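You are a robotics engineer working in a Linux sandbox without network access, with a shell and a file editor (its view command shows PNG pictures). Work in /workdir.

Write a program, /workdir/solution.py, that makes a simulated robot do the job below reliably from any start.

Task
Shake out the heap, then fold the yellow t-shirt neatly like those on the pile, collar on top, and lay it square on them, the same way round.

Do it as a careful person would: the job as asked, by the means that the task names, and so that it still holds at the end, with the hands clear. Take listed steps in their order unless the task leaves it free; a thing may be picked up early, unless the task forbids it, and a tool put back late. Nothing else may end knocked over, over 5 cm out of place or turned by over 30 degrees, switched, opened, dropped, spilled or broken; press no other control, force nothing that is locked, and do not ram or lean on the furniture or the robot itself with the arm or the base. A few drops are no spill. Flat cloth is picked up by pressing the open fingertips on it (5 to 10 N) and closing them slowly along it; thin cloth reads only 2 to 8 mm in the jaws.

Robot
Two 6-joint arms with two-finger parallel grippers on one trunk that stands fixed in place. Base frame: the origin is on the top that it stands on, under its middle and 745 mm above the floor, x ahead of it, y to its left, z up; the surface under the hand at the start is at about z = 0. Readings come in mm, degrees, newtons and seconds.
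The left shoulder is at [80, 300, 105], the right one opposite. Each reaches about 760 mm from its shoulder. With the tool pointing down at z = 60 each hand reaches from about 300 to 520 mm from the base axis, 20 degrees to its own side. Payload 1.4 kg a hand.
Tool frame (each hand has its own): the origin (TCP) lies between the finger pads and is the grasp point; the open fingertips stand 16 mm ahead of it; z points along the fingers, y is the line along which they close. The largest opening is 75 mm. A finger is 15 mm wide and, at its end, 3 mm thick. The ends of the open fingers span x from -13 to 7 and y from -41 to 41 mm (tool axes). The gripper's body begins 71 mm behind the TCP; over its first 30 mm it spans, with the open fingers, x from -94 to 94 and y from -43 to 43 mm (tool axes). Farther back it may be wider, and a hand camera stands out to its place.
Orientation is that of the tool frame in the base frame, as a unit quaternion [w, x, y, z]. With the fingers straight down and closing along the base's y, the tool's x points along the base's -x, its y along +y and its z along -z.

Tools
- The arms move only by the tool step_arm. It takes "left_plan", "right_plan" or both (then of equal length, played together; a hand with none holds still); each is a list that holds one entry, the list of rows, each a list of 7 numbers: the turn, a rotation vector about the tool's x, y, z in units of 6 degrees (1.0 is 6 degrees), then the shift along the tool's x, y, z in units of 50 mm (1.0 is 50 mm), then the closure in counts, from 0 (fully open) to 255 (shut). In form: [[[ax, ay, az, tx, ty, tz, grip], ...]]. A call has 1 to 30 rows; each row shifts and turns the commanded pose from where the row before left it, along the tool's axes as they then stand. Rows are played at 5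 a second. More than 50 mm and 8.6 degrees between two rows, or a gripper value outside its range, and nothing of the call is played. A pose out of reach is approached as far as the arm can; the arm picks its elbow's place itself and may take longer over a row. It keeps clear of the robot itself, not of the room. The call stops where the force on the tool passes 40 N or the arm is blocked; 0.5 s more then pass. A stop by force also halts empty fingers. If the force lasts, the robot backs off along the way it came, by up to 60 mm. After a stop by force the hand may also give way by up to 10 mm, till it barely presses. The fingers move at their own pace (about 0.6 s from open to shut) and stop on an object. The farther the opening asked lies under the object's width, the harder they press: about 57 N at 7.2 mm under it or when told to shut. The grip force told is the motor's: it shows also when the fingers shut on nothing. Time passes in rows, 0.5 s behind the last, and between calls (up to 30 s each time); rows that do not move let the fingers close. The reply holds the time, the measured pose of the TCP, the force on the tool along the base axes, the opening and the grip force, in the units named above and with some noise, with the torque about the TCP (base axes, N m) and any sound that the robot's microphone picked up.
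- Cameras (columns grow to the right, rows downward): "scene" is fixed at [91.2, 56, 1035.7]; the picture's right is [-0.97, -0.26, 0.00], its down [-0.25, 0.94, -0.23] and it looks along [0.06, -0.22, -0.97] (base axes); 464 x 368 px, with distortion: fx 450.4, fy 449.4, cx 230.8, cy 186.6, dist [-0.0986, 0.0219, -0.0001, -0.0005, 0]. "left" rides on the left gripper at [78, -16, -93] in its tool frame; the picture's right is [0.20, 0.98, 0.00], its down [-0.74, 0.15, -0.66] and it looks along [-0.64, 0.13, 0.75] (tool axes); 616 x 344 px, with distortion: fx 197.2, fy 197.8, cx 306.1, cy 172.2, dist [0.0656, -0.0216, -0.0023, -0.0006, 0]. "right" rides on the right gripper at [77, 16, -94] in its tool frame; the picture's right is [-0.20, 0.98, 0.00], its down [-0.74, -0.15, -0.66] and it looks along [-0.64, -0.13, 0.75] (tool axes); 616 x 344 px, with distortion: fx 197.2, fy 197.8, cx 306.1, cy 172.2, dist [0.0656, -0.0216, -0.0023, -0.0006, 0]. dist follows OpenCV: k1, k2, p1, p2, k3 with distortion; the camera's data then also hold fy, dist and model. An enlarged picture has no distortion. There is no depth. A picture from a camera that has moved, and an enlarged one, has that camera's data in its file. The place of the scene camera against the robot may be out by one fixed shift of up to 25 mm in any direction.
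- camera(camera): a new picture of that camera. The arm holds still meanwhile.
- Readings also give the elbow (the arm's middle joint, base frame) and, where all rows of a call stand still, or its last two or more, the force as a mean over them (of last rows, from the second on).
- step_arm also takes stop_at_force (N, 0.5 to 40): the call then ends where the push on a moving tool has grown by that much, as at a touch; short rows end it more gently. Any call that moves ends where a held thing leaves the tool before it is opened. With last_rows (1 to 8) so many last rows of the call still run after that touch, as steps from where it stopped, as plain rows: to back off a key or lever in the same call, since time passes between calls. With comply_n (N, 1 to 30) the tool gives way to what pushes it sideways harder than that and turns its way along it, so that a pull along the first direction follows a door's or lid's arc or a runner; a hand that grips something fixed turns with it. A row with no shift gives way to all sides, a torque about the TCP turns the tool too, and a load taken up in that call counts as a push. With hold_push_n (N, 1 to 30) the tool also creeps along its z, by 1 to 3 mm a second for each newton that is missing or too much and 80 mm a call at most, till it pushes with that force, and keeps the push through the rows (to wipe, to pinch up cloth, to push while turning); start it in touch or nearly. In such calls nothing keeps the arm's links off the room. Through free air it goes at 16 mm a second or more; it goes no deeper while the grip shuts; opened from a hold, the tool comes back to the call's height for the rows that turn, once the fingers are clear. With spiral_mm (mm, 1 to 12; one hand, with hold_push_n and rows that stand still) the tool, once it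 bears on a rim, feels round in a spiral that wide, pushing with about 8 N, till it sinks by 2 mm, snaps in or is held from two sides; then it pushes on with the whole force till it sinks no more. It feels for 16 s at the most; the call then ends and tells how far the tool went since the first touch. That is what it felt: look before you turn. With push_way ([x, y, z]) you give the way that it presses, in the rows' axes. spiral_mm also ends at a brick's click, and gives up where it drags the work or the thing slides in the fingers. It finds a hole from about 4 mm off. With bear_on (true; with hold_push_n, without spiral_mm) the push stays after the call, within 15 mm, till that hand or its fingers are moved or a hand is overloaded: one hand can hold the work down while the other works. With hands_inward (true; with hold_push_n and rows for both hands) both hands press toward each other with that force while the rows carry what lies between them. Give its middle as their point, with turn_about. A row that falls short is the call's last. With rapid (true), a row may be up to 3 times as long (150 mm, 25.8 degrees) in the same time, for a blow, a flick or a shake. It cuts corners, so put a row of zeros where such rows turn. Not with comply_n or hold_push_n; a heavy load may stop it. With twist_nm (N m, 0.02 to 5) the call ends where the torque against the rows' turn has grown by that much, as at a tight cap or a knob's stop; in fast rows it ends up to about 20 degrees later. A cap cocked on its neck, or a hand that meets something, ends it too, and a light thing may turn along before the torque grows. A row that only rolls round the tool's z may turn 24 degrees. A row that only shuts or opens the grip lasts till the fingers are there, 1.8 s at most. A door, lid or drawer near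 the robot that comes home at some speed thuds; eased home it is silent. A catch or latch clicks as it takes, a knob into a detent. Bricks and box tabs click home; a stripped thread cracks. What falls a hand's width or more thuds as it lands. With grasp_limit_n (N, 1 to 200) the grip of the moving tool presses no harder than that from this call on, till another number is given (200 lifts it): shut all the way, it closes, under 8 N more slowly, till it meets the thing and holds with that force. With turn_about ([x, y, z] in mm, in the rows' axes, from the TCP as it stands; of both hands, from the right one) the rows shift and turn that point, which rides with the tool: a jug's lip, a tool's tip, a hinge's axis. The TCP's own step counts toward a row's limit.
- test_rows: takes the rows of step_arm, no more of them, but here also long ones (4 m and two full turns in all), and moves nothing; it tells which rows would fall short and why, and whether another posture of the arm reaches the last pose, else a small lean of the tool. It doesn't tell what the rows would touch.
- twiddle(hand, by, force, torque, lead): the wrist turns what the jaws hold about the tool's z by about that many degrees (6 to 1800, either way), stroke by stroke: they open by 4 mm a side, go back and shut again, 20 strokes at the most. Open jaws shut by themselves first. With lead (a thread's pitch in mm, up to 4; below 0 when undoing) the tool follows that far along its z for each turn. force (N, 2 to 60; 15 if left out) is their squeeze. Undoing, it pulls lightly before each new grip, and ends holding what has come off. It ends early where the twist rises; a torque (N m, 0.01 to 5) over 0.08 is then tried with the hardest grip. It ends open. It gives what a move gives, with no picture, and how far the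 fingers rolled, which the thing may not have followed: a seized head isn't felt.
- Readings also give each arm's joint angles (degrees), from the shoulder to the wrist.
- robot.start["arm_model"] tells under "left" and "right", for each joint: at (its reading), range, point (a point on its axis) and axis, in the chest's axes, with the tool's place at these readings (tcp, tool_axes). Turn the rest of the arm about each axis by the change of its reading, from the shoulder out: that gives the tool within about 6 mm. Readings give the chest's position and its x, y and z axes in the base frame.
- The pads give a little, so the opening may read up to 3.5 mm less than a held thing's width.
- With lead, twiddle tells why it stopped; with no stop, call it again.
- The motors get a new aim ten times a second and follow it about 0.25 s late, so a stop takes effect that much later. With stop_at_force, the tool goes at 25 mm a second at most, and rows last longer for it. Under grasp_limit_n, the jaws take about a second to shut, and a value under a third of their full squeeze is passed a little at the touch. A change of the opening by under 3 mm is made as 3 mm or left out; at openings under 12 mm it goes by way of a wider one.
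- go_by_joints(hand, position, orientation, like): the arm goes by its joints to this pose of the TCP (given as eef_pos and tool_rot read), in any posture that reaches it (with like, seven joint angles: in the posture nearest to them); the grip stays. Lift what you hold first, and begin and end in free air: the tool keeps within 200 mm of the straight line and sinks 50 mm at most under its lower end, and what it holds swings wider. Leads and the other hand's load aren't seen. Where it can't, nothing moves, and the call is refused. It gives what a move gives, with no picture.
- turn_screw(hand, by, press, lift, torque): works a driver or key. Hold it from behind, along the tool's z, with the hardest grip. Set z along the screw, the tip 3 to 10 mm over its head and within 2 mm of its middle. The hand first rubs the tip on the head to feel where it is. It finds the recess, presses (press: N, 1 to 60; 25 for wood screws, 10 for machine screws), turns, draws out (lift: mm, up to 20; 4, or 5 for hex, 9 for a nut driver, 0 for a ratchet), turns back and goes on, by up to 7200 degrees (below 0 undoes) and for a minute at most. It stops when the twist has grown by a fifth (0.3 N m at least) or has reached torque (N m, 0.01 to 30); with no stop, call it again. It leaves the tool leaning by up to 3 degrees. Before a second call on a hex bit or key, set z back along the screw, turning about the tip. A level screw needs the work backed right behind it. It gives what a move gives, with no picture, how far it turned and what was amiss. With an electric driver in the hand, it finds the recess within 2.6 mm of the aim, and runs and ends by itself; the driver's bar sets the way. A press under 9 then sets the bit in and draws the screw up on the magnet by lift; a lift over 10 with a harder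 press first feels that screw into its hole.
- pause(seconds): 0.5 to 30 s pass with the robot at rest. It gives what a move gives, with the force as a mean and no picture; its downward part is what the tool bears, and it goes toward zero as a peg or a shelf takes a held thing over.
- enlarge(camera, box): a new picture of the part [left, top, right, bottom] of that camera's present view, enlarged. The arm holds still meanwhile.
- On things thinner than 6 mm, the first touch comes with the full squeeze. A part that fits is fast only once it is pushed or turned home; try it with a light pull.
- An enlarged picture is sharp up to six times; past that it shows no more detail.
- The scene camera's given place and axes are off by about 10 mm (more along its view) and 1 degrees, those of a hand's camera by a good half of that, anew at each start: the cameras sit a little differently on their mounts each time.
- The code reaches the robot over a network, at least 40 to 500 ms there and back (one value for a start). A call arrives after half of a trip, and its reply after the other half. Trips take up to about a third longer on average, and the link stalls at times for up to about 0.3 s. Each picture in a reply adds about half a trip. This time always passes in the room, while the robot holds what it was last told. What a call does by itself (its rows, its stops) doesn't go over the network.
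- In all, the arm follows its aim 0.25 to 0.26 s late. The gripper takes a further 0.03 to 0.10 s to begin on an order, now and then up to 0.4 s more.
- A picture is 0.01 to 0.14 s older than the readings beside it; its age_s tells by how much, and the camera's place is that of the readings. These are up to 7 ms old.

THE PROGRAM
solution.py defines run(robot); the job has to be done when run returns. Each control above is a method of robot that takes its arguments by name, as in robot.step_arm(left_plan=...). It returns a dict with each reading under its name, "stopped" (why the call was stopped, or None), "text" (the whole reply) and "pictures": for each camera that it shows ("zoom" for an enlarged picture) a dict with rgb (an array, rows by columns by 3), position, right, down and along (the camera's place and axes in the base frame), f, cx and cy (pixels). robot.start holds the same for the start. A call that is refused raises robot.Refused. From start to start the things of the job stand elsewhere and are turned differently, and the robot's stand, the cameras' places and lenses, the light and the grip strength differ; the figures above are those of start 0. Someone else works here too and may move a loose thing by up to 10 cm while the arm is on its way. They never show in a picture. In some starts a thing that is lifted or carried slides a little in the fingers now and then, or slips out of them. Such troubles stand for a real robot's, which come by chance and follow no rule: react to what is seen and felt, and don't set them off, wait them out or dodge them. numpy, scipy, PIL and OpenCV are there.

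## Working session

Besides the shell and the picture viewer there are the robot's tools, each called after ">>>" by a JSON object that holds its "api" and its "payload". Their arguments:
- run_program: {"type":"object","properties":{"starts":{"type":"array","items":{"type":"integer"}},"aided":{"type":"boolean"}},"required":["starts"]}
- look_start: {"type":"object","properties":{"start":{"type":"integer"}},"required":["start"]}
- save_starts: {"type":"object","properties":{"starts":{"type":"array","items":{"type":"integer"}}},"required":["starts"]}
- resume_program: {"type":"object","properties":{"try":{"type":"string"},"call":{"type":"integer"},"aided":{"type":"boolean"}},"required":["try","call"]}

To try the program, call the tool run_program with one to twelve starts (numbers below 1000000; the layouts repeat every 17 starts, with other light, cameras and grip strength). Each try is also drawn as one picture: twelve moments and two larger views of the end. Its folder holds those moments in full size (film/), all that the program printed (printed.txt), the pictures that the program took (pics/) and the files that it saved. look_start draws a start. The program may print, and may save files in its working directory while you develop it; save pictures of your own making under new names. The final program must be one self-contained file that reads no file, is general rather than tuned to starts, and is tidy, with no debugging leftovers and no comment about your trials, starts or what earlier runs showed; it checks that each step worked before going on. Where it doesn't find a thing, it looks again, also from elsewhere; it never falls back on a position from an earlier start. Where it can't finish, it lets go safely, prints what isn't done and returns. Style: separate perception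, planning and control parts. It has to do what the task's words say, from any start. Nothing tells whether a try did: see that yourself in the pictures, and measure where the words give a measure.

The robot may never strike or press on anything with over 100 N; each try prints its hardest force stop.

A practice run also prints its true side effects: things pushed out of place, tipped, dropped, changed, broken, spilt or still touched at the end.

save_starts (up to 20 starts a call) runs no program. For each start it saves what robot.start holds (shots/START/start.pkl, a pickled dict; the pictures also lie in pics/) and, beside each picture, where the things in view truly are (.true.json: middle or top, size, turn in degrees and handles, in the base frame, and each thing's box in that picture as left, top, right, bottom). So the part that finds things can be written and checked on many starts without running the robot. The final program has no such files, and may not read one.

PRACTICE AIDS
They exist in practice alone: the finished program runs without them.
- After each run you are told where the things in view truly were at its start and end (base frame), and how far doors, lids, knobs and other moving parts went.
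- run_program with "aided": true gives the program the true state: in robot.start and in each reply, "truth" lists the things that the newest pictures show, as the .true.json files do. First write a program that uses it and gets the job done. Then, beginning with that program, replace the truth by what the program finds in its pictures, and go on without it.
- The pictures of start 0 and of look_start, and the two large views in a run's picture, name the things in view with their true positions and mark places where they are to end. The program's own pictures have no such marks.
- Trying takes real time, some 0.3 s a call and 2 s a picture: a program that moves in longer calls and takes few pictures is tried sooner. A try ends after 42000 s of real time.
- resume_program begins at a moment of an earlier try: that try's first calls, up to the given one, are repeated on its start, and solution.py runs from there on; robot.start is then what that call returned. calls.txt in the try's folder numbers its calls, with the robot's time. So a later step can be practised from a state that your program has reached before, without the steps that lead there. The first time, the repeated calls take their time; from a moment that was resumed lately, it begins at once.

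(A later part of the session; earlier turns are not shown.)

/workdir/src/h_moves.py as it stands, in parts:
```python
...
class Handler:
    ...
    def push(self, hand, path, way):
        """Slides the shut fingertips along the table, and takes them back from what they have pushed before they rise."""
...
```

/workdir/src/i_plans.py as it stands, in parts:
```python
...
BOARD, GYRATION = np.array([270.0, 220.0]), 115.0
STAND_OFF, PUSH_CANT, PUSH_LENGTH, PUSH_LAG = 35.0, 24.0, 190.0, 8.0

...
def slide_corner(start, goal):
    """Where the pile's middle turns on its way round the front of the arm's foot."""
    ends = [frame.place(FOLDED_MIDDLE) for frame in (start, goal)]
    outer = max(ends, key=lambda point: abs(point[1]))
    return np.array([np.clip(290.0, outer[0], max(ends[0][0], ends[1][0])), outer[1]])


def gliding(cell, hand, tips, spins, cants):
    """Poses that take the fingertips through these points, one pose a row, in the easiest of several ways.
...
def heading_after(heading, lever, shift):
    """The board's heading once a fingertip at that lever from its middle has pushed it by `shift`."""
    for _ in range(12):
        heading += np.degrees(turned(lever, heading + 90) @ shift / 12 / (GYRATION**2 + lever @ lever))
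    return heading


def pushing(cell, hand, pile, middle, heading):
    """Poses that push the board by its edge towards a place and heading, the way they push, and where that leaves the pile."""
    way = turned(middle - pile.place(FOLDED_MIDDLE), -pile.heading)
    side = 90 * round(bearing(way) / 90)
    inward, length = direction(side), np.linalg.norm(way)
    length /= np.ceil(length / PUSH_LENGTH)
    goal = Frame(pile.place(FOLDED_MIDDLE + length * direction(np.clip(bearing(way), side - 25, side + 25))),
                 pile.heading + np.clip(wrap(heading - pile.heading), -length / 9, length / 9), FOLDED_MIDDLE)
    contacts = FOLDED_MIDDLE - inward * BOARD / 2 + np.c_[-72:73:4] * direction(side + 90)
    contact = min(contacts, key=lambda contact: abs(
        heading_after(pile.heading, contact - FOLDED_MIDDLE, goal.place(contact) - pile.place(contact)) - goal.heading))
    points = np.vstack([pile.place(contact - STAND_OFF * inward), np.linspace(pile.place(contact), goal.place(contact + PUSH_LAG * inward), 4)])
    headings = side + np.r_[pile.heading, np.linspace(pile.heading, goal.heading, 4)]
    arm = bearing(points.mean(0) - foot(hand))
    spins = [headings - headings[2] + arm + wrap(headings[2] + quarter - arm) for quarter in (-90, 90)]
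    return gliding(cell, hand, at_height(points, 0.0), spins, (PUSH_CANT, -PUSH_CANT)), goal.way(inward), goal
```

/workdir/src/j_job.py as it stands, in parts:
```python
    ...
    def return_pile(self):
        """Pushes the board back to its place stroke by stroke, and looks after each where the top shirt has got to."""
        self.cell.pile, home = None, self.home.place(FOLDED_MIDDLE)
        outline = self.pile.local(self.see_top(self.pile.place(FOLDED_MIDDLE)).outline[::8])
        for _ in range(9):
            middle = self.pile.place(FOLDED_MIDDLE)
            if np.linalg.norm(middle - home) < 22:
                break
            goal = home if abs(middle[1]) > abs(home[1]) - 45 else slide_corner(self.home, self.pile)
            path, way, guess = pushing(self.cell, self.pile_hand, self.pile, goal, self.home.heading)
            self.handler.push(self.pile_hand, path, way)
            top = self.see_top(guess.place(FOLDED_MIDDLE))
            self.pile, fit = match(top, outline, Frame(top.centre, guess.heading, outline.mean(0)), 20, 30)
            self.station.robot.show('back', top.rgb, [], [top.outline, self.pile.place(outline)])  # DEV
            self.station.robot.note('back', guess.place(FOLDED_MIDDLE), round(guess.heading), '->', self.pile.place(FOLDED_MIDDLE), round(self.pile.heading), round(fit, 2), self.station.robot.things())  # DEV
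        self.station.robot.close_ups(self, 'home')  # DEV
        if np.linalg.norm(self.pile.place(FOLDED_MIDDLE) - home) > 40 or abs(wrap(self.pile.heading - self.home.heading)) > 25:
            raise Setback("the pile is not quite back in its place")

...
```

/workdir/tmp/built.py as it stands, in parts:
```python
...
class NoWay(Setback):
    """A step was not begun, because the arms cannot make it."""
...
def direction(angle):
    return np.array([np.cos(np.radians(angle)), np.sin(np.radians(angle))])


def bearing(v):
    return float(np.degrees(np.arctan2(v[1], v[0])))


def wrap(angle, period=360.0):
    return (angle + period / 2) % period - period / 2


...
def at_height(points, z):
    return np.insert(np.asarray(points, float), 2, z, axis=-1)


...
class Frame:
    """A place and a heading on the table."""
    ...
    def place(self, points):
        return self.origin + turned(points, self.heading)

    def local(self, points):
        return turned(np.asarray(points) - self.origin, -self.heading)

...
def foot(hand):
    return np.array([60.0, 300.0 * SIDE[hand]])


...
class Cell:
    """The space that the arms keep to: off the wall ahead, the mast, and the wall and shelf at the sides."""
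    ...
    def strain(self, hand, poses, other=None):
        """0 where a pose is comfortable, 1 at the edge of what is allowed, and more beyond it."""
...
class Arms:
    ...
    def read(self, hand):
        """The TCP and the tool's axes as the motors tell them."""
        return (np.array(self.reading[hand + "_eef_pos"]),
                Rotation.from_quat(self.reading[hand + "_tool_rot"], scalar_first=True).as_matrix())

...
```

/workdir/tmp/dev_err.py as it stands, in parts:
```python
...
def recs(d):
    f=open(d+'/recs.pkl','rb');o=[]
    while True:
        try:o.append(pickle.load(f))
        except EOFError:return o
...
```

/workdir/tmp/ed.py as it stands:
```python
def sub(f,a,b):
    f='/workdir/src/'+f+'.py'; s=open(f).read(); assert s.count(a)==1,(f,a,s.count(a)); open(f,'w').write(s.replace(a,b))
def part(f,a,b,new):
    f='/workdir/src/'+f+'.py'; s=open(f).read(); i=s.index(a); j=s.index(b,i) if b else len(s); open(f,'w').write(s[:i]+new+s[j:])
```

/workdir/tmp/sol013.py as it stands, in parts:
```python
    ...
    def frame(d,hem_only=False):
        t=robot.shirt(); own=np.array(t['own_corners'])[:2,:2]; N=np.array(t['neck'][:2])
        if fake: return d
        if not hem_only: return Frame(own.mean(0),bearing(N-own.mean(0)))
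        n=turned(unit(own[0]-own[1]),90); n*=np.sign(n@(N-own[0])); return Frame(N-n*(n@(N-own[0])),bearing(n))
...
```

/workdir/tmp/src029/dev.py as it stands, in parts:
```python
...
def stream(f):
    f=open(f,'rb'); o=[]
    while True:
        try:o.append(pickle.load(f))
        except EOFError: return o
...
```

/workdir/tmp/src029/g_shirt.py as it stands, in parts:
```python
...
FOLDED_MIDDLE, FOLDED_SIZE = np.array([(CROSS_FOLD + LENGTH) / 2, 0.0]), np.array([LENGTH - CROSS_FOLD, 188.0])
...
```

```bash
cd /workdir; cat src/f_station.py src/g_shirt.py; cat src/dev.py
```

```text
from d_calib import *
from e_arms import *
from i_plans import *
# =============================================================================
# Control: looking and calibrating
# =============================================================================

GLANCES = ((380, 320, 90, 40), (360, 310, 105, 45), (380, 280, 45, 20))
SPOTS = ((385, 250, None), (370, 250, -90), (460, 240, 0), (470, 180, None), (430, 110, 80), (480, -40, -40),
         (320, -130, 30), (270, 30, -20), (380, 20, -90))


class Station:
    """The robot's senses and its basic moves."""

    def __init__(self, robot):
        self.robot = robot
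        self.arms = Arms(robot)
        self.cell = self.arms.cell
        self.calibration = Calibration(View(robot.start["pictures"]["scene"]))

    def travel(self, targets, height=130.0, opening=None):
        """Brings empty hands to new poses over the top of what lies on the table."""
        for more in (0.0, 60.0):
            legs = self.cell.route(self.arms.now, targets, height + more)
            if legs is None:
                break
            with contextlib.suppress(Bumped):
                for paths in legs:
                    self.arms.play(paths, opening)
                return
        raise NoWay(f"no clear path for the {' and '.join(targets)} hand")

    def rise(self, hands, height=60.0):
        """Moves the hands straight up, or down if the height is below 0, as far as there is room."""
        for share in (1.0, 0.6, 0.3):
            with contextlib.suppress(NoWay):
                return self.arms.move({hand: [self.arms.now[hand] + share * height * UP] for hand in hands}, pace=20.0)

    def park(self, hands=tuple(SIDE)):
        away = {hand: park_pose(hand) for hand in hands if abs(self.arms.now[hand] - park_pose(hand)).max() > 25}
        if away:
            self.travel(away)

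    def stand_clear(self, hand):
        """Takes both hands away from the pile while it stands before this one."""
        self.travel({hand: pose([300, 480 * SIDE[hand]], 170, 40 * SIDE[hand], 20), OTHER[hand]: park_pose(OTHER[hand])}, 170)

    def withdraw(self):
        self.travel({hand: park_pose(hand) + 100 * (side == self.cell.open_side) * UP for hand, side in SIDE.items()}, 170,
                    dict.fromkeys(SIDE, OPEN))

    def other_arm(self, hand):
        return self.cell.obstacle(OTHER[hand], self.arms.now[OTHER[hand]])

    def picture(self, camera):
        return self.robot.camera(camera=camera)["pictures"][camera]

    def scene(self):
        return self.calibration.scene_view(self.picture("scene"))

    def zoom(self, scene, middle, scale):
        half = scene.size / scale / 2
        middle = np.clip(middle, half, scene.size - half)
        box = [int(round(v)) for v in (*(middle - half), *(middle + half))]
        return self.calibration.scene_view(self.robot.enlarge(camera="scene", box=box)["pictures"]["zoom"])

    def hand_view(self, hand):
        return self.calibration.hand_view(self.picture(hand), hand, self.arms.read(hand), self.arms.gap(hand))

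    def view_from_above(self, hand, point, radius=PILE_RADIUS):
        for target in viewing_poses(self.cell, hand, point, radius, self.other_arm(hand)):
            with contextlib.suppress(NoWay):
                self.travel({hand: target}, 190, {hand: 0.0})
                return self.hand_view(hand)
        raise NoWay("the hand's camera cannot get over what it should see")

    def scene_map(self, colour, z, scale=3.2):
        """The level z, from the scene picture and enlarged tiles of the shirt of that colour."""
        scene = self.scene()
        pixels = scene.pixels(at_height(Cloth([TableMap([scene], z)], colour).outline, z))
        low, high = np.maximum(pixels.min(0) - 6, 0), np.minimum(pixels.max(0) + 6, scene.size)
        counts = np.ceil((high - low) / (scene.size / scale - 3)).astype(int)
        tiles = [self.zoom(scene, low + (high - low) * (np.array(tile) + 0.5) / counts, scale) for tile in np.ndindex(*counts)]
        return TableMap([scene, *tiles], z)

    def look(self, z=4.0):
        """The yellow shirt on the table; a hand's camera shows what the scene camera's view cuts off."""
        self.park()
        maps = [self.scene_map(yellow, z)]
        cloth = Cloth(maps)
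        for _ in range(2):
            cut = cloth.outline[largest_patch(~lookup(cloth.seen, cloth.outline))]
            if len(cut) < 25:
                break
            point = cut.mean(0) + 30 * unit(cut.mean(0) - cloth.centre)
            hand = "left" if point[1] + 100 * self.cell.open_side > 0 else "right"
            with contextlib.suppress(NoWay):
                maps.append(TableMap([self.view_from_above(hand, point, 70.0)], z))
                cloth = Cloth(maps)
                self.park()
        return cloth

    def look_at_pile(self, hand, place, colour, z):
        """The top shirt of the pile near a place; that hand's camera shows what the scene camera cannot."""
        maps, rim = [], place + PILE_RADIUS * direction(np.arange(0, 360, 30)).T
        if abs(place[1]) < 380:
            with contextlib.suppress(Setback):
                self.stand_clear(hand)
                maps.append(self.scene_map(colour, z))
        if not maps or not lookup(maps[0].seen, rim).all():
            maps.append(TableMap([self.view_from_above(hand, place)], z))
        return Cloth(maps, colour)

    def spot_pile(self):
        """Glances to both sides with the hand cameras; gives the hand on the pile's side and about where the pile is."""
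        for x, y, spin, way in GLANCES:
            self.travel({hand: np.array([x, y * side, 150, spin * side, *(60 * direction(way * side))])
                         for hand, side in SIDE.items()})
            found = {hand: patch_in(View(self.picture(hand)), pink, PILE_TOP + 20) for hand in SIDE}
            self.robot.note('spotted', found)  # DEV
            hand = max(found, key=lambda hand: found[hand][0])
            if found[hand][0] > 3000:
                way = found[hand][1] - foot(hand)
                return hand, foot(hand) + np.clip(np.linalg.norm(way), 300, 400) * unit(way)
        raise Setback("the pile is nowhere to be seen")

    def touch_table(self, hand):
        """Lowers the shut fingers until they meet the table."""
        above = self.arms.now[hand] - (tips_of(self.arms.now[hand])[2] - 34) * UP
        if self.arms.now[hand][2] > above[2] + 10:
            self.arms.move({hand: [above]}, pace=20.0, firm=[0])
        self.arms.play({hand: above - np.linspace(0, tips_of(above)[2] + 16, 12)[:, None] * UP}, stop_at_force=6)
        tcp, axes = self.arms.read(hand)
        if self.arms.reading["stopped"] and tcp[2] + FINGERTIP * axes[2, 2] < 30:
            self.calibration.add_touch(hand, (tcp, axes))

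    def sight_fingertips(self, hand, scene):
        tool, tip = self.arms.read(hand), tips_of(self.arms.now[hand])
        if scene.shows(tip, 4):
            zoom = self.zoom(scene, scene.pixels(tip), 4.5)
            pixel = find_fingertips(zoom, *tool)
            if pixel is not None:
                self.calibration.add_sighting(hand, tool, zoom.rays(pixel)[0])

    def calibrate(self, pile):
        """Shows the fingertips to the scene camera and touches the table with them, clear of shirt and pile."""
        self.park()
        scene = self.scene()
        cloth = Cloth([TableMap([scene])])
        for hand, side in SIDE.items():
            for x, y, way in SPOTS:
                spot = np.array([x, y * side])
                bare = lookup(cloth.inside, spot) < -85
                tip = np.array([*spot, (36.0 if way is None else 70.0) if bare else 150.0])
                if way is None:
                    target = on_tips(pose(spot, tip[2], bearing(spot - foot(hand)), 6.0)) if bare else None
                else:
                    target = showing_pose(self.cell, hand, tip, way * side, scene.position, self.other_arm(hand))
                if target is None:
                    continue
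                balls = self.cell.obstacle(hand, target)[0]
                over = np.maximum(lookup(cloth.inside, balls) + 30, PILE_RADIUS - np.linalg.norm(balls[:, :2] - pile, axis=1))
                if bare and ((balls[:, 2] - BALL_RADII < 100) & (over + BALL_RADII > 0))[:-1].any():
                    bare, target = False, target + (150.0 - tip[2]) * UP
                with contextlib.suppress(Setback):
                    self.travel({hand: target}, opening={hand: 0.0})
                    if way is not None:
                        self.sight_fingertips(hand, scene)
                    if bare:
                        self.touch_table(hand)
            self.park([hand])
        self.calibration.fit()
        self.arms.set_offsets(self.calibration.offsets)

    def survey(self, cloth, frame, count):
        """Betters the calibration by looking at the shirt's flat edge with the hands' cameras."""
        points, outward = flat_edge(cloth, frame)
        if len(points) < 25:
            return
        shots = {hand: [] for hand in SIDE}
        for hand in SIDE:
            for target in survey_poses(self.cell, hand, self.arms.now, points, outward, count):
                with contextlib.suppress(NoWay):
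                    self.travel({hand: target}, 90, {hand: OPEN})
                    shots[hand].append((self.arms.read(hand), self.picture(hand)))
            self.park([hand])
        self.calibration.add_survey(shots, points, outward)
        self.arms.set_offsets(self.calibration.offsets)
        self.robot.keep('state', self.cell.offsets, self.calibration.values)  # DEV
        self.robot.note('survey', [len(e) for e in self.calibration.evidence.values()], self.calibration.values * Calibration.SPREAD)  # DEV
from b_sight import *
# =============================================================================
# Perception: the shirt's shape
# =============================================================================
# Points of a shirt are (u, v): u runs from the hem to the collar, v across from the middle.

LENGTH, HALF_WIDTH = 437.0, 159.0
HALF_OUTLINE = np.array([(0, HALF_WIDTH), (257, HALF_WIDTH), (255, 201), (333, 243), (392, 139), (426, 61), (LENGTH, 50),
                         (426, 28), (423, 0)])
FLOWER, CUFF, EDGE_HEIGHT = np.array([290.0, 0.0]), np.array([300.0, 240.0]), 3.0
SIDE_FOLD, HEM_FOLD, CROSS_FOLD, PILE_TOP = 86.0, 75.0, 210.0, 50.0
FOLDED_MIDDLE, FOLDED_SIZE = np.array([(CROSS_FOLD + LENGTH) / 2, 0.0]), np.array([LENGTH - CROSS_FOLD, 188.0])


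class Frame:
    """A place and a heading on the table."""

    def __init__(self, point, heading, local=(0.0, 0.0)):
        self.origin, self.heading = point - turned(local, heading), float(heading)

    def place(self, points):
        return self.origin + turned(points, self.heading)

    def local(self, points):
        return turned(np.asarray(points) - self.origin, -self.heading)

    def way(self, local):
        return unit(turned(local, self.heading))


def fold_line(u):
    """The v of a side's fold: inside the pile's edge, and more so at the hem, since the cloth spreads when it is turned over."""
    return np.interp(u, [0, 280], [HEM_FOLD, SIDE_FOLD])


def pattern(sides=(), start=0.0, end=LENGTH, line=fold_line):
    """Points round a shirt whose `sides` (1, -1) are folded in, and of which u = `start` to `end` is left."""
    mask = np.zeros((500, 460), np.uint8)
    cv2.fillPoly(mask, [(np.vstack([HALF_OUTLINE, HALF_OUTLINE[::-1] * [1, -1]]) + [10, 250]).astype(np.int32)], 1)
    mask[:, :int(start) + 10] = mask[:, int(end) + 11:] = 0
    for side in sides:
        mask[(np.arange(500)[:, None] - 250) * side > line(np.arange(460) - 10)] = 0
    return cv2.findContours(mask, cv2.RETR_EXTERNAL, cv2.CHAIN_APPROX_NONE)[0][0][::8, 0] - [10.0, 250.0]


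FOLDED = pattern((1, -1), CROSS_FOLD)
PILED = FOLDED_MIDDLE + 0.96 * (pattern((1, -1), CROSS_FOLD, line=lambda u: FOLDED_SIZE[1] / 2 + 0 * u) - FOLDED_MIDDLE)
SKIRT = pattern()[pattern()[:, 0] < 220]


def match(patch, points, guess, shift=80, turn=25, pivot=None):
    """The frame near `guess` that lays a pattern's points on the outline, and the share of them that lie on it."""
    middle = points.mean(0) if pivot is None else pivot
    steps = np.arange(-shift, shift + 1, 10.0)
    places = guess.place(middle) + np.stack(np.meshgrid(steps, steps), -1).reshape(-1, 2)
    trials = []
    for heading in guess.heading + np.arange(-turn, turn + 1, 5.0):
        laid = places[:, None] + turned(points - middle, heading)
        score = np.where(lookup(patch.seen, laid), np.exp(-(lookup(patch.inside, laid) / 12)**2), 0.5).mean(1)
        trials.append((score.max(), *places[score.argmax()], heading))

    def misses(values):
        cells = Frame(values[:2], values[2], middle).place(shown) - MAP_ORIGIN
        return ndimage.map_coordinates(patch.inside, cells.T, float, order=1, mode="nearest")

    values = np.array(max(trials)[1:])
    shown = points[lookup(patch.seen, Frame(values[:2], values[2], middle).place(points))]
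    if len(shown) < len(points) / 4:
        return guess, 0.0
    values = least_squares(misses, values, loss="cauchy", f_scale=6.0, x_scale=[3.0, 3.0, 1.0]).x
    return Frame(values[:2], wrap(values[2]), middle), float((abs(misses(values)) < 10).mean())


def has_seam(cloth, frame):
    """Whether a darker line runs along the edge that the frame takes for the hem."""
    edge = np.array([cloth.edge(frame.place([0, v]), frame.way([-1, 0]), 3.0, 25.0) for v in range(-130, 131, 10)])
    points = edge[:, None, None] + turned(np.stack(np.meshgrid(range(2, 32), range(-4, 5, 2)), -1), frame.heading)
    green = cv2.GaussianBlur(cloth.rgb[..., 1].astype(np.float32), (0, 0), 0.8)
    shade = ndimage.map_coordinates(green, np.moveaxis(points - MAP_ORIGIN, -1, 0), order=1).mean(1)
    dips = np.minimum(shade[:, :-8], shade[:, 8:]) / np.maximum(shade[:, 4:-4], 1) - 1
    return np.median(ndimage.maximum_filter1d(dips, 3, axis=1), 0).max() > 0.04


def find_skirt(cloth, guess):
    """The frame of a shirt whose hem and lower flanks lie flat, or None."""
    found = [match(cloth, SKIRT, guess, 40, 10)]
    found += [match(cloth, SKIRT, Frame(cloth.centre, heading, SKIRT.mean(0)), 180, 45) for heading in range(0, 360, 90)]
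    found = [(frame, fit) for frame, fit in found if fit > 0.7 and lookup(cloth.inside, frame.place(SKIRT.mean(0))) > 40]
    return max(found, key=lambda one: one[1] + 0.35 * has_seam(cloth, one[0]))[0] if found else None


def without_corner(points, side):
    return points[(points[:, 0] > 180) | (points[:, 1] * side < 0)]


def has_corner(cloth, frame, side):
    """Whether the hem's corner on that side lies spread out."""
    return lookup(cloth.inside, frame.place([(22, side * (HALF_WIDTH - 27)), (80, side * (HALF_WIDTH - 21))])).min() > 0


def flat_edge(cloth, frame):
    """Points on the outline of the shirt's lower part, which lies flat, and the outward directions there."""
    outline = ndimage.gaussian_filter1d(cloth.outline, 2, axis=0, mode="wrap")
    (u, v), chosen = frame.local(outline).T, ndimage.minimum_filter1d(lookup(cloth.seen, outline), 20, mode="wrap")
    hem, flank = (abs(u) < 15) & (abs(v) < HALF_WIDTH - 15), (abs(abs(v) - HALF_WIDTH) < 12) & (u > 15) & (u < 160)
    chosen = np.flatnonzero(chosen & (hem | flank))[::6]
    outward = turned(np.where(hem[:, None], [-1, 0], np.sign(v)[:, None] * [0, 1]), frame.heading)
    return at_height(outline[chosen], EDGE_HEIGHT), at_height(outward[chosen], 0.0)


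def patch_in(view, colour, z):
    """The area and the middle of the patch of that colour, taken to lie at height z."""
    try:
        top = Cloth([TableMap([view], z)], colour)
    except Setback:
        return 0.0, None
    return top.area, top.centre


def folded_frame(top, guess=None):
    """The frame of a folded shirt that lies face up, by its outline and its print or a guess, and how well it fits."""
    if top.flower is not None:
        return match(top, PILED, Frame(top.flower, 0.0, FLOWER), 10, 180, FLOWER)
    if guess is None:
        raise Setback("the print of the folded shirt does not show")
    return match(top, PILED, Frame(top.centre, guess.heading, FOLDED_MIDDLE), 20, 30)


def margins(top, pile):
    """By how much a shirt reaches beyond the pile's fold, first flank, collar and second flank."""
    low, high = np.percentile(pile.local(top.outline), [2, 98], axis=0) - np.percentile(PILED, [2, 98], axis=0)
    return np.r_[-low, high]
import os,time,json,pickle,sys,traceback
import numpy as np
np.set_printoptions(precision=1,suppress=True,linewidth=220)
def start_no():
    import re
    return int(re.search(r'start(\d+)',os.getcwd()).group(1))
class Log:
    """wraps robot: logs every call to log.txt"""
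    def __init__(s,robot):
        s._r=robot; s.start=robot.start; s.Refused=robot.Refused; s.t0=time.time(); s.n=0; s.f=open('log.txt','w'); s.truth=robot.start.get('truth'); s.recs=open('recs.pkl','wb')
    def note(s,*a):
        print('#',*a,file=s.f,flush=True)
    def keep(s,*a):
        with open('keep.pkl','ab') as f: pickle.dump((s.n,)+a,f)
    def show(s,name,rgb,marks=(),lines=()):
        import cv2
        name=name or s.name
        im=np.ascontiguousarray(rgb[120:,420:1380][::-1,::-1,::-1]); cv2.imwrite(f'map_{s.n:03d}_{name}.png',im)
        with open('maps.pkl','ab') as f: pickle.dump((f'map_{s.n:03d}_{name}.png',marks,lines,s.truth),f)
    probing=False; name='x'; stage='0'
    def trace(s): s.note(traceback.format_exc())
    def job(s,J):
        import b_sight
        s.scene_probe=lambda name: s.show('p'+s.stage,b_sight.TableMap([J.station.scene()]).rgb); dry(J)
    def things(s): return things(s)
    def close_ups(s,J,name='above'):
        import cv2,j_job as j
        c=J.pile.place(j.FOLDED_MIDDLE); h=J.pile_hand
        try:
            v=J.station.view_from_above(h,c,125.); s.keep('view',name,v)
            cv2.imwrite(f'probe_6_{name}.jpg',v.rgb[...,::-1]); name=='above' and J.station.stand_clear(h)
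        except j.Setback: pass
    def probe(s,name,hands,scene=False):
        if not s.probing or s.stage=='1': return
        import cv2
        for h in hands:
            im=s.camera(camera=h)['pictures'][h]['rgb']; cv2.imwrite(f'probe_{s.stage}_{name}_{h}.jpg',im[...,::-1])
        if scene: s.scene_probe(name)
    def __getattr__(s,name):
        fn=getattr(s._r,name)
        def call(**kw):
            r=fn(**kw); s.n+=1
            o=f"{s.n} {name} real={time.time()-s.t0:.0f} t={r.get('time_s')} "+' '.join(f'{k}={len(v[0]) if k.endswith("plan") else v}' for k,v in kw.items())
            for h in ('left','right'):
                if h+'_plan' in kw and h+'_eef_pos' in r:
                    o+=f" | {h[0]} {np.round(r[h+'_eef_pos'],1).tolist()} F={np.round(r[h+'_contact_force']).astype(int).tolist()} gap={r[h+'_finger_gap']}"
            if r.get('stopped'): o+=' STOP '+r['stopped'][:90]
            ex=[l for l in r['text'].split('\n') if not l.startswith(('left_','right_','left joints','right joints','hardest','stops so','chest','time_s','taken','stopped')) and 'times' not in l]
            if ex: o+=' TEXT '+'; '.join(ex)
            if r.get('truth') and r.get('pictures'):
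                s.truth=r['truth']
                for t in r['truth']:
                    if 'yellow' in t['name']: o+=f" TRUE own={np.array(t['own_corners']).astype(int).tolist()} neck={np.array(t['neck']).astype(int).tolist()} open={t['lies_open']} top={t['top_z']}"
            print(o,file=s.f,flush=True)
            pickle.dump((s.n,name,kw,{k:v for k,v in r.items() if k!='pictures'}),s.recs); s.recs.flush()
            return r
        return call
    def shirt(s):
        return [t for t in s.truth if 'yellow' in t['name']][0]
def guarded(fn):
    def run(robot):
        r=Log(robot)
        try: fn(r)
        except Exception: r.note(traceback.format_exc())
        print(' '*2500)
    return run
def stream(f):
    f=open(f,'rb'); o=[]
    while True:
        try:o.append(pickle.load(f))
        except EOFError: return o
def dry(J):
    """in a dry run, the looks give a made-up shirt near the expected place"""
    if 'tmp' not in os.getcwd(): return
    sys.path.insert(0,'/workdir/tmp'); import lm,j_job as j
    rng=np.random.default_rng(start_no()); g=lm.side_of(start_no())
    t=[t for t in J.station.robot.start['truth'] if 'pink' in t['name']] or [dict(centre=[55,583],yaw=-104)]; home=j.Frame(np.array(t[0]['centre'][:2]),t[0]['yaw']+90,j.FOLDED_MIDDLE)
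    flips=[0]
    def jog(F,k=1): return j.Frame(F.place([200,0])+rng.normal(0,8*k,2),F.heading+rng.normal(0,2.5*k),[200,0])
    def locate(points,guess,*a):
        name=J.station.robot.name; J.shape=points; flips[0]+=name=='flank'
        J.station.park(); J.frame=jog(guess,.2 if a else 1); J.cloth=lm.synth(j.pattern() if name=='flank' else j.pattern(end=295) if points is j.SKIRT else points if np.ptp(points[:,0])<350 else j.pattern([k for k in (1,-1) if (points[:,1]*k).max()<120]),J.frame,name=='hem' and (g>0)^(flips[0]%2==1)); J.station.robot.note('located',name); J.fit=.95; return .95
    def see_top(place):
        abs(place[1])<380 and J.station.stand_clear(J.pile_hand); (abs(place[1])>380 or start_no()%2) and J.station.view_from_above(J.pile_hand,place); return lm.synth(j.FOLDED,jog(J.pile,.3) if J.pile else home,True)
    J.station.robot.scene_probe=lambda n:0; j.match=lambda c,p,guess,*a:(jog(guess),.9); j.find_skirt=lambda c,f:f
    J.locate=locate; J.see_top=see_top; j.Cloth.has_left=lambda *a:False; j.Calibration.add_survey=lambda *a:0
    import f_station; j.patch_in=f_station.patch_in=lambda v,*a:(2e4*(v.position[1]*g>0),home.place(j.FOLDED_MIDDLE))
def things(robot):
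    return [(t['name'][7:10],*t['centre'][:2],t.get('yaw',t.get('top_z'))) for t in robot.truth or []]
```

```bash
cd /workdir/tmp; cat ed.py; cat > e32.py <<'EOF'
from ed import *
part('i_plans','def pushing(','@@END@@','') if 0 else None
s=open('../src/i_plans.py').read()
i=s.index('def pushing(')
s=s[:i]+'''def passes_foot(start, goal):
    """Whether the board keeps off the plate of the arm's foot on the straight way between two frames."""
    first, last = start.place(FOLDED_MIDDLE), goal.place(FOLDED_MIDDLE)
    corners = [(96.0, y * np.sign(last[1])) for y in (200, 300, 400)]
    frames = [Frame(first + share * (last - first), start.heading + share * wrap(goal.heading - start.heading))
              for share in np.linspace(0, 0.9, 19)]
    return all((abs(frame.local(corners)) - BOARD / 2).max(1).min() > 22 for frame in frames)


def waypoint(pile, home):
    """The frame to which the pile is pushed next: its home, or a place ahead of that on the way round the arm's foot."""
    x, y = home.place(FOLDED_MIDDLE)
    if abs(pile.place(FOLDED_MIDDLE)[1]) > abs(y) - 40:
        return home
    goals = [Frame([x + ahead, y], home.heading, FOLDED_MIDDLE) for ahead in range(0, 260, 10)]
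    return next((goal for goal in goals if passes_foot(pile, goal)), goals[-1])


def push_stroke(pile, target):
    """The fingertips' points and headings for one push on the board's edge towards a frame, and where that leaves the pile."""
    way = pile.local(target.place(FOLDED_MIDDLE)) - FOLDED_MIDDLE
    side = 90 * round(bearing(way) / 90)
    inward, length = direction(side), np.linalg.norm(way)
    length /= np.ceil(length / PUSH_LENGTH)
    goal = Frame(pile.place(FOLDED_MIDDLE + length * direction(np.clip(bearing(way), side - 25, side + 25))),
                 pile.heading + np.clip(wrap(target.heading - pile.heading), -length / 9, length / 9), FOLDED_MIDDLE)
    contacts = FOLDED_MIDDLE - inward * BOARD / 2 + np.c_[-72:73:4] * direction(side + 90)
    contact = min(contacts, key=lambda contact: abs(
        heading_after(pile.heading, contact - FOLDED_MIDDLE, goal.place(contact) - pile.place(contact)) - goal.heading))
    points = np.vstack([pile.place(contact - STAND_OFF * inward), np.linspace(pile.place(contact), goal.place(contact + PUSH_LAG * inward), 4)])
    return points, side + np.r_[pile.heading, np.linspace(pile.heading, goal.heading, 4)], goal


def pushing(cell, hands, points, headings):
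    """The first of the hands that can make a push with its fingertips ahead of its body, and its poses."""
    for cant, hand in itertools.product(PUSH_CANTS, hands):
        arm = bearing(points.mean(0) - foot(hand))
        spins = [headings - headings[2] + arm + wrap(headings[2] + quarter - arm) for quarter in (-90, 90)]
        with contextlib.suppress(NoWay):
            return hand, gliding(cell, hand, at_height(points, 0.0), spins, (cant, -cant))
    raise NoWay("no way to push the pile")
'''
s=s.replace("STAND_OFF, PUSH_CANT, PUSH_LENGTH, PUSH_LAG = 35.0, 24.0, 190.0, 8.0","STAND_OFF, PUSH_CANTS, PUSH_LENGTH, PUSH_LAG = 35.0, (24.0, 17.0, 10.0), 190.0, 8.0")
open('../src/i_plans.py','w').write(s)
sub('j_job','''            middle = self.pile.place(FOLDED_MIDDLE)
            if np.linalg.norm(middle - home) < 22:
                break
            goal = home if abs(middle[1]) > abs(home[1]) - 45 else slide_corner(self.home, self.pile)
            path, way, guess = pushing(self.cell, self.pile_hand, self.pile, goal, self.home.heading)
            self.handler.push(self.pile_hand, path, way)
''','''            if np.linalg.norm(self.pile.place(FOLDED_MIDDLE) - home) < 22:
                break
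            points, headings, guess = push_stroke(self.pile, waypoint(self.pile, self.home))
            self.handler.push(*pushing(self.cell, (self.pile_hand, OTHER[self.pile_hand]), points, headings), direction(headings[-1]))
''')
EOF
python e32.py; cat > m1.py <<'EOF'
from lm import *
from i_plans import *
import glob,json
homes={}
for s in range(17):
    for f in glob.glob(f'/workdir/runs/02[5-9]_start*/recs.pkl'):
        if int(f.split('start')[1].split('/')[0])%17==s:
            from dev import stream
            for r in stream(f)[:12]:
                t=[t for t in r[3].get('truth') or [] if 'pink' in t['name']]
                if t: homes[s]=(*t[0]['centre'][:2],t[0]['yaw']+90); break
        if s in homes: break
print(homes)
for s,(x,y,a) in homes.items():
    C=Cell(); C.open_side=g=np.sign(y); h='left' if g>0 else 'right'; H=Frame([x,y],a,FOLDED_MIDDLE); P=Frame([420,135] if g>0 else [385,-235],a-np.clip(wrap(a+4,180),-24,24),FOLDED_MIDDLE); o=[]
    for _ in range(6):
        m=P.place(FOLDED_MIDDLE)
        if np.linalg.norm(m-[x,y])<22: break
        pts,hs,P=push_stroke(P,waypoint(P,H))
        try: hand,path=pushing(C,(h,OTHER[h]),pts,hs)
        except NoWay: o.append(f'NOWAY {pts[0].round()}'); break
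        tl=[round(p[4:]@direction(p[3])) for p in path[[0,-1]]]
        o.append(f"{P.place(FOLDED_MIDDLE).round()} {P.heading:.0f} {hand[0]} c{abs(path[0,4:]@direction(path[0,3]+90)):.0f} tilt{tl} st{C.strain(hand,path).max():.1f}|")
    print(s,(x,y,a),*o)
EOF
python m1.py
```

```text
def sub(f,a,b):
    f='/workdir/src/'+f+'.py'; s=open(f).read(); assert s.count(a)==1,(f,a,s.count(a)); open(f,'w').write(s.replace(a,b))
def part(f,a,b,new):
    f='/workdir/src/'+f+'.py'; s=open(f).read(); i=s.index(a); j=s.index(b,i) if b else len(s); open(f,'w').write(s[:i]+new+s[j:])
{0: (345.0, -627.0, 195.0), 1: (385.0, -597.0, 199.0), 2: (316.0, -535.0, 157.0), 3: (94.0, 536.0, -2.0), 4: (76.0, 579.0, -2.0), 5: (309.0, -489.0, 179.0), 6: (183.0, 564.0, 31.0), 7: (172.0, 663.0, 21.0), 8: (380.0, -575.0, 206.0), 9: (55.0, 583.0, -14.0), 10: (96.0, 604.0, -2.0), 11: (346.0, -551.0, 180.0), 12: (333.0, -559.0, 174.0), 13: (403.0, -598.0, 150.0), 14: (68.0, 576.0, 0.0), 15: (394.0, -455.0, 195.0), 16: (149.0, 578.0, -6.0)}
0 (345.0, -627.0, 195.0) [ 372. -366.] 191 r c24 tilt[20, 4] st0.0| [ 358. -496.] 195 r c24 tilt[-4, -4] st0.0| [ 345. -627.] 195 r c24 tilt[-4, -4] st0.0|
1 (385.0, -597.0, 199.0) [ 385. -416.] 196 r c24 tilt[20, -4] st0.0| [ 385. -597.] 199 r c24 tilt[-4, 4] st0.0|
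2 (316.0, -535.0, 157.0) [ 351. -385.] 159 r c24 tilt[28, 12] st0.0| [ 316. -535.] 157 r c24 tilt[12, -4] st0.0|
3 (94.0, 536.0, -2.0) [368. 271.] -2 l c24 tilt[36, 12] st0.0| [311. 404.] -2 l c24 tilt[12, -4] st0.0| [255. 536.] -2 l c24 tilt[-4, -4] st0.0| [ 94. 536.] -2 l c24 tilt[36, 4] st0.1|
4 (76.0, 579.0, -2.0) [363. 285.] -2 l c24 tilt[36, 12] st0.0| [300. 432.] -2 l c24 tilt[12, -4] st0.0| [237. 580.] -2 l c24 tilt[-4, -4] st0.0| [ 76. 579.] -2 l c24 tilt[28, 4] st0.1|
5 (309.0, -489.0, 179.0) [ 347. -362.] 179 r c24 tilt[20, -4] st0.0| [ 309. -489.] 179 r c24 tilt[4, 4] st0.0|
6 (183.0, 564.0, 31.0) [344. 278.] 25 r c24 tilt[12, 36] st0.0| [269. 421.] 31 l c24 tilt[28, 4] st0.0| [183. 564.] 31 l c24 tilt[4, -4] st0.0|
7 (172.0, 663.0, 21.0) [365. 270.] 13 l c24 tilt[36, 20] st0.0| [301. 401.] 21 l c24 tilt[28, 4] st0.0| [236. 532.] 21 l c24 tilt[4, -4] st0.0| [172. 663.] 21 l c24 tilt[-4, -4] st0.0|
8 (380.0, -575.0, 206.0) [ 382. -405.] 201 r c24 tilt[20, -4] st0.0| [ 380. -575.] 206 r c24 tilt[-4, 4] st0.0|
9 (55.0, 583.0, -14.0) [363. 285.] -14 l c24 tilt[36, 4] st0.0| [332. 444.] -14 l c24 tilt[4, 4] st0.0| [247. 512.] -14 l c17 tilt[36, 12] st0.4| [151. 548.] -14 l c24 tilt[36, 4] st0.0| [ 55. 583.] -14 l c24 tilt[12, -4] st0.0|
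10 (96.0, 604.0, -2.0) [359. 293.] -2 l c24 tilt[36, 12] st0.0| [293. 449.] -2 l c24 tilt[12, -4] st0.0| [227. 604.] -2 l c24 tilt[-4, -4] st0.0| [ 96. 604.] -2 l c24 tilt[28, 12] st0.0|
11 (346.0, -551.0, 180.0) [ 366. -393.] 180 r c24 tilt[20, -4] st0.0| [ 346. -551.] 180 r c24 tilt[4, -4] st0.0|
12 (333.0, -559.0, 174.0) [ 359. -397.] 174 r c24 tilt[20, 4] st0.0| [ 333. -559.] 174 r c24 tilt[4, 4] st0.0|
13 (403.0, -598.0, 150.0) [ 394. -416.] 154 r c24 tilt[20, 12] st0.0| [ 390. -598.] 150 r c24 tilt[12, 4] st0.0|
14 (68.0, 576.0, 0.0) [363. 285.] 0 l c24 tilt[36, 12] st0.0| [295. 430.] 0 l c24 tilt[12, -4] st0.0| [238. 576.] 0 l c24 tilt[-4, -4] st0.0| [ 68. 576.] 0 l c24 tilt[36, 4] st0.0|
15 (394.0, -455.0, 195.0) [ 390. -345.] 188 r c24 tilt[20, 4] st0.0| [ 394. -455.] 195 r c24 tilt[4, -4] st0.0|
16 (149.0, 578.0, -6.0) [363. 284.] -6 l c24 tilt[36, 4] st0.0| [311. 435.] -6 l c24 tilt[12, -4] st0.0| [257. 591.] -6 l c24 tilt[4, -4] st0.0| [149. 578.] -6 l c24 tilt[36, 12] st0.0|
```

```bash
cd /workdir; grep -n "def " src/b_sight.py; python -c "
import sys; sys.path.insert(0,'src'); import j_job"
```

```text
10:    def __init__(self, picture, turn=np.eye(3), shift=np.zeros(3)):
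20:    def pixels(self, points):
31:    def clear(self, pixels, margin=0.0):
39:    def shows(self, points, margin=0.0):
42:    def rays(self, pixels):
47:    def sample(self, points):
51:def hue_mask(rgb, hues, saturation, value=45):
56:def yellow(rgb):
63:def pink(rgb):
71:def at_height(points, z):
75:def lookup(image, points):
81:def disk(radius):
85:def largest_patch(mask):
90:def depth_within(mask):
94:def without_specks(mask):
101:    def __init__(self, views, z=4.0):
111:    def masks(self, colour):
122:    def __init__(self, mask, seen, name):
134:    def tips(self, radius):
143:    def edge(self, point, outward, breadth=6.0, reach=60.0):
156:    def __init__(self, maps, colour=yellow):
168:    def has_left(self, table):
```

>>> {"api": "resume_program", "payload": {"try": "029_start143", "call": 360, "aided": true}}

```text
start 143: the program ran to its end; ended at 473 s after 41 calls; force stops 0; side effects: shirt board was pushed out of place; picture: runs/031_start143/film.png
truly, at the start (base frame, mm): yellow t-shirt middle [325.0, 90.0, 28.0], its own corners (two of the hem, then the upper outer ends) [[260.0, 91.0, 2.0], [309.0, 14.0, 2.0], [346.0, -5.0, 1.0], [262.0, 158.0, 1.0]], the middle of its top edge [427.0, 94.0, 2.0], 21% lying open; folded pink t-shirt middle [172.0, 663.0, 39.0], turned -69.0 degrees; folded green t-shirt middle [181.0, 672.0, 18.0], turned -72.0 degrees; shirt board middle [175.0, 670.0, 4.0], turned -70.0 degrees
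truly, at the end (base frame, mm): yellow t-shirt middle [254.0, 520.0, 63.0], its own corners (two of the hem, then the upper outer ends) [[309.0, 572.0, 64.0], [359.0, 487.0, 55.0], [274.0, 574.0, 65.0], [321.0, 517.0, 67.0]], the middle of its top edge [366.0, 546.0, 51.0], 29% lying open; folded pink t-shirt middle [261.0, 524.0, 39.0], turned -71.0 degrees; folded green t-shirt middle [269.0, 535.0, 18.0], turned -74.0 degrees; shirt board middle [263.0, 532.0, 4.0], turned -72.0 degrees
```

```bash
cd /workdir/runs/031_start143; ls; cut -c1-420 log.txt
```

```text
calls.txt
film
film.png
log.txt
map_021_back.png
map_031_back.png
map_040_back.png
maps.pkl
pics
printed.txt
probe_7_pushed_left.jpg
recs.pkl
solution.py
1 camera real=0 t=None camera=scene TRUE own=[[483, 166, 65], [507, 71, 55], [450, 178, 65], [478, 110, 67]] neck=[530, 125, 51] open=0.28 top=88.0
2 go_by_joints real=1 t=426.9 hand=left position=[315.5, 479.6, 182.0] orientation=[0.21196396918759688, -0.3159462936947199, 0.9238429600440543, 0.0419928618201843] like=[-36.8, -3.5, 0.0, 95.9, 62.8, 87.2, 1.5]
3 go_by_joints real=1 t=427.7 hand=right position=[450.8, -317.6, 125.3] orientation=[0.567287119942424, 0.001000506384378173, 0.823416754343236, -0.013006582996916245] like=[-3.1, -14.3, 0.0, 143.7, -18.4, 88.2, -1.9]
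4 camera real=2 t=None camera=scene TRUE own=[[483, 166, 65], [507, 71, 55], [450, 178, 65], [478, 110, 67]] neck=[530, 125, 51] open=0.28 top=88.0
# T pink [423.0, 134.0] -88.0 board-p [5. 6.] yellow-p [-7. -2.] neck-p [107.  -9.] own-p [[60, 32], [84, -63], [27, 44], [55, -24]] top 88.0
5 step_arm real=3 t=429.0 left_plan=3 right_plan=3 rapid=True | l [316.5, 479.2, 180.2] F=[-1, 0, -1] gap=75.0 | r [448.3, -318.9, 125.6] F=[-2, 0, 0] gap=75.0
6 camera real=3 t=None camera=scene TRUE own=[[483, 166, 65], [507, 71, 55], [450, 178, 65], [478, 110, 67]] neck=[530, 125, 51] open=0.28 top=88.0
7 enlarge real=4 t=None camera=scene box=[209, 131, 354, 246] TRUE own=[[483, 166, 65], [507, 71, 55], [450, 178, 65], [478, 110, 67]] neck=[530, 125, 51] open=0.28 top=88.0
8 enlarge real=4 t=None camera=scene box=[209, 195, 354, 310] TRUE own=[[483, 166, 65], [507, 71, 55], [450, 178, 65], [478, 110, 67]] neck=[530, 125, 51] open=0.28 top=88.0
9 enlarge real=5 t=None camera=scene box=[282, 131, 427, 246] TRUE own=[[483, 166, 65], [507, 71, 55], [450, 178, 65], [478, 110, 67]] neck=[530, 125, 51] open=0.28 top=88.0
10 enlarge real=5 t=None camera=scene box=[282, 195, 427, 310] TRUE own=[[483, 166, 65], [507, 71, 55], [450, 178, 65], [478, 110, 67]] neck=[530, 125, 51] open=0.28 top=88.0
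11 step_arm real=7 t=432.5 left_plan=8 rapid=True | l [468.4, -22.1, 151.4] F=[0, 0, -1] gap=0.0
12 step_arm real=8 t=434.1 left_plan=4 rapid=True | l [470.9, -24.4, 20.3] F=[-2, 3, 0] gap=0.0
13 step_arm real=8 t=434.9 left_plan=1 | l [470.9, -24.2, 18.6] F=[1, -2, 1] gap=0.0
# down [476.3   1.6   0.6] [ 1.4 -2.1  0.8]
14 step_arm real=31 t=439.1 left_plan=18 hold_push_n=3.0 | l [444.8, 168.1, 17.9] F=[3, -3, 0] gap=0.0
# pushed [437.4 192.6   0.2] [436.6 199.2   1.8] [20.1 10.9 28.2] [19.7 10.7 29.3] [ 2.9 -3.1  0. ]
15 camera real=32 t=None camera=left TRUE own=[[427, 314, 64], [475, 228, 55], [392, 318, 65], [437, 259, 67]] neck=[484, 287, 51] open=0.29 top=88.0
16 step_arm real=35 t=440.4 left_plan=3 | l [455.2, 129.3, 38.3] F=[-5, 3, 0] gap=0.0
17 step_arm real=36 t=441.9 left_plan=5 | l [454.9, 130.2, 139.0] F=[3, -3, 1] gap=0.0
18 go_by_joints real=36 t=442.7 hand=left position=[456.109157903194, 132.46574770775266, 136.53898458315592] orientation=[0.19104588438961997, -0.15927302686923595, 0.9595436141513893, 0.13194553994352812] like=[29.2, 36.6, 0.0, 53.1, 81.7, 116.0, 46.2]
19 step_arm real=38 t=444.8 left_plan=7 right_plan=7 rapid=True | l [316.8, 480.3, 181.2] F=[-2, 0, -1] gap=0.0 | r [448.1, -318.8, 126.0] F=[0, 0, 1] gap=75.0
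20 camera real=38 t=None camera=scene TRUE own=[[427, 314, 64], [475, 228, 55], [392, 318, 65], [437, 259, 67]] neck=[484, 287, 51] open=0.29 top=88.0
21 enlarge real=39 t=None camera=scene box=[246, 99, 391, 214] TRUE own=[[427, 314, 64], [475, 228, 55], [392, 318, 65], [437, 259, 67]] neck=[484, 287, 51] open=0.29 top=88.0
# back [349.5 276.3] 20 -> [367.5 276.3] 18 0.97 [('t-s', 371.0, 264.0, 88.0), ('pin', 378.0, 268.0, -73.0), ('gre', 386.0, 280.0, -76.0), ('oar', 380.0, 275.0, -74.0)]
22 step_arm real=41 t=447.7 left_plan=7 rapid=True | l [434.6, 120.7, 150.6] F=[1, 0, 1] gap=0.0
23 step_arm real=42 t=449.1 left_plan=4 rapid=True | l [435.0, 119.7, 20.9] F=[0, 0, 0] gap=0.0
24 step_arm real=42 t=449.8 left_plan=1 | l [434.9, 119.5, 19.2] F=[-1, 1, 1] gap=0.0
# down [432.6 145.8   3.2] [-0.9  0.9  1.4]
25 step_arm real=62 t=453.8 left_plan=17 hold_push_n=3.0 | l [373.5, 301.9, 15.0] F=[2, -2, 0] gap=0.0
# pushed [355.1 319.    0.5] [351.7 322.4   0.4] [ 22.2 -11.6  20.4] [ 21.6 -12.6  20.8] [ 1.6 -2.4  0.2]
26 camera real=62 t=None camera=left TRUE own=[[361, 448, 64], [417, 368, 55], [326, 448, 65], [377, 395, 67]] neck=[420, 427, 51] open=0.29 top=87.0
27 step_arm real=64 t=455.2 left_plan=3 | l [385.3, 262.6, 35.5] F=[-3, 1, -1] gap=0.0
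28 step_arm real=65 t=456.8 left_plan=5 | l [383.8, 261.3, 136.2] F=[-1, 1, -2] gap=0.0
29 go_by_joints real=65 t=457.6 hand=left position=[383.521762897812, 261.84530557135236, 134.1568746846165] orientation=[0.054461950825999104, -0.17722896198163737, 0.9731767195081159, 0.1362015548903896] like=[11.2, 20.3, 0.0, 78.2, 81.6, 106.6, 32.0]
30 step_arm real=67 t=459.4 left_plan=6 rapid=True | l [277.7, 332.8, 366.0] F=[0, 2, -1] gap=0.0
31 camera real=67 t=None camera=left TRUE own=[[361, 448, 64], [417, 368, 55], [326, 448, 65], [377, 395, 67]] neck=[420, 427, 51] open=0.29 top=87.0
# back [295.6 409.8] 22 -> [298.9 390.8] 26 0.56 [('t-s', 310.0, 393.0, 87.0), ('pin', 317.0, 397.0, -67.0), ('oar', 318.0, 405.0, -68.0)]
32 step_arm real=69 t=461.7 left_plan=6 rapid=True | l [373.5, 240.4, 148.6] F=[-3, 0, -2] gap=0.0
33 step_arm real=70 t=463.0 left_plan=4 rapid=True | l [377.0, 240.2, 17.8] F=[-1, 0, 1] gap=0.0
# down [362.3 260.9   2.4] [-0.9 -0.3  0.6]
34 step_arm real=88 t=467.2 left_plan=18 hold_push_n=3.0 | l [286.7, 422.7, 18.5] F=[3, -1, 0] gap=0.0
# pushed [264.5 432.1   5.1] [262.8 439.    0.4] [ 22.  -12.3  19.6] [ 21.6 -12.6  20.8] [ 2.8 -1.2 -0.4]
35 camera real=89 t=None camera=left TRUE own=[[309, 572, 64], [359, 487, 55], [274, 574, 65], [321, 517, 67]] neck=[366, 546, 51] open=0.29 top=87.0
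36 step_arm real=90 t=468.4 left_plan=3 | l [300.7, 382.3, 38.3] F=[-2, -1, 0] gap=0.0
37 step_arm real=92 t=470.0 left_plan=5 | l [297.7, 381.8, 137.1] F=[1, 0, -1] gap=0.0
38 go_by_joints real=92 t=470.8 hand=left position=[297.880971879703, 384.2500623522696, 131.71743233638816] orientation=[-0.03457898481768048, -0.17862064581549628, 0.9690812624794867, 0.16667472936410543] like=[-8.7, 8.1, 0.0, 95.5, 81.2, 109.0, 12.9]
39 step_arm real=93 t=472.2 left_plan=4 rapid=True | l [102.2, 517.9, 302.1] F=[0, 1, -1] gap=0.0
40 camera real=93 t=None camera=left TRUE own=[[309, 572, 64], [359, 487, 55], [274, 574, 65], [321, 517, 67]] neck=[366, 546, 51] open=0.29 top=87.0
# back [225.3 533.9] 22 -> [170.  485.8] 2 0.56 [('t-s', 254.0, 520.0, 87.0), ('pin', 261.0, 524.0, -71.0), ('gre', 269.0, 535.0, -74.0), ('oar', 263.0, 532.0, -72.0)]
41 camera real=94 t=None camera=scene TRUE own=[[309, 572, 64], [359, 487, 55], [274, 574, 65], [321, 517, 67]] neck=[366, 546, 51] open=0.29 top=87.0
# T pink [261.0, 524.0] -71.0 board-p [2. 8.] yellow-p [-7. -4.] neck-p [105.  22.] own-p [[48, 48], [98, -37], [13, 50], [60, -7]] top 87.0
# Traceback (most recent call last):
  File "/workdir/src/dev.py", line 63, in run
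    try: fn(r)
         ~~^^^
  File "solution.py", line 8, in run
    try: J.return_pile()
         ~~~~~~~~~~~~~^^
  File "/workdir/src/j_job.py", line 217, in return_pile
    self.handler.push(*pushing(self.cell, (self.pile_hand, OTHER[self.pile_hand]), points, headings), direction(headings[-1]))
                       ~~~~~~~^^^^^^^^^^^^^^^^^^^^^^^^^^^^^^^^^^^^^^^^^^^^^^^^^^^^^^^^^^^^^^^^^^^^^^
  File "/workdir/src/i_plans.py", line 556, in pushing
    raise NoWay("no way to push the pile")
a_head.NoWay: no way to push the pile
```

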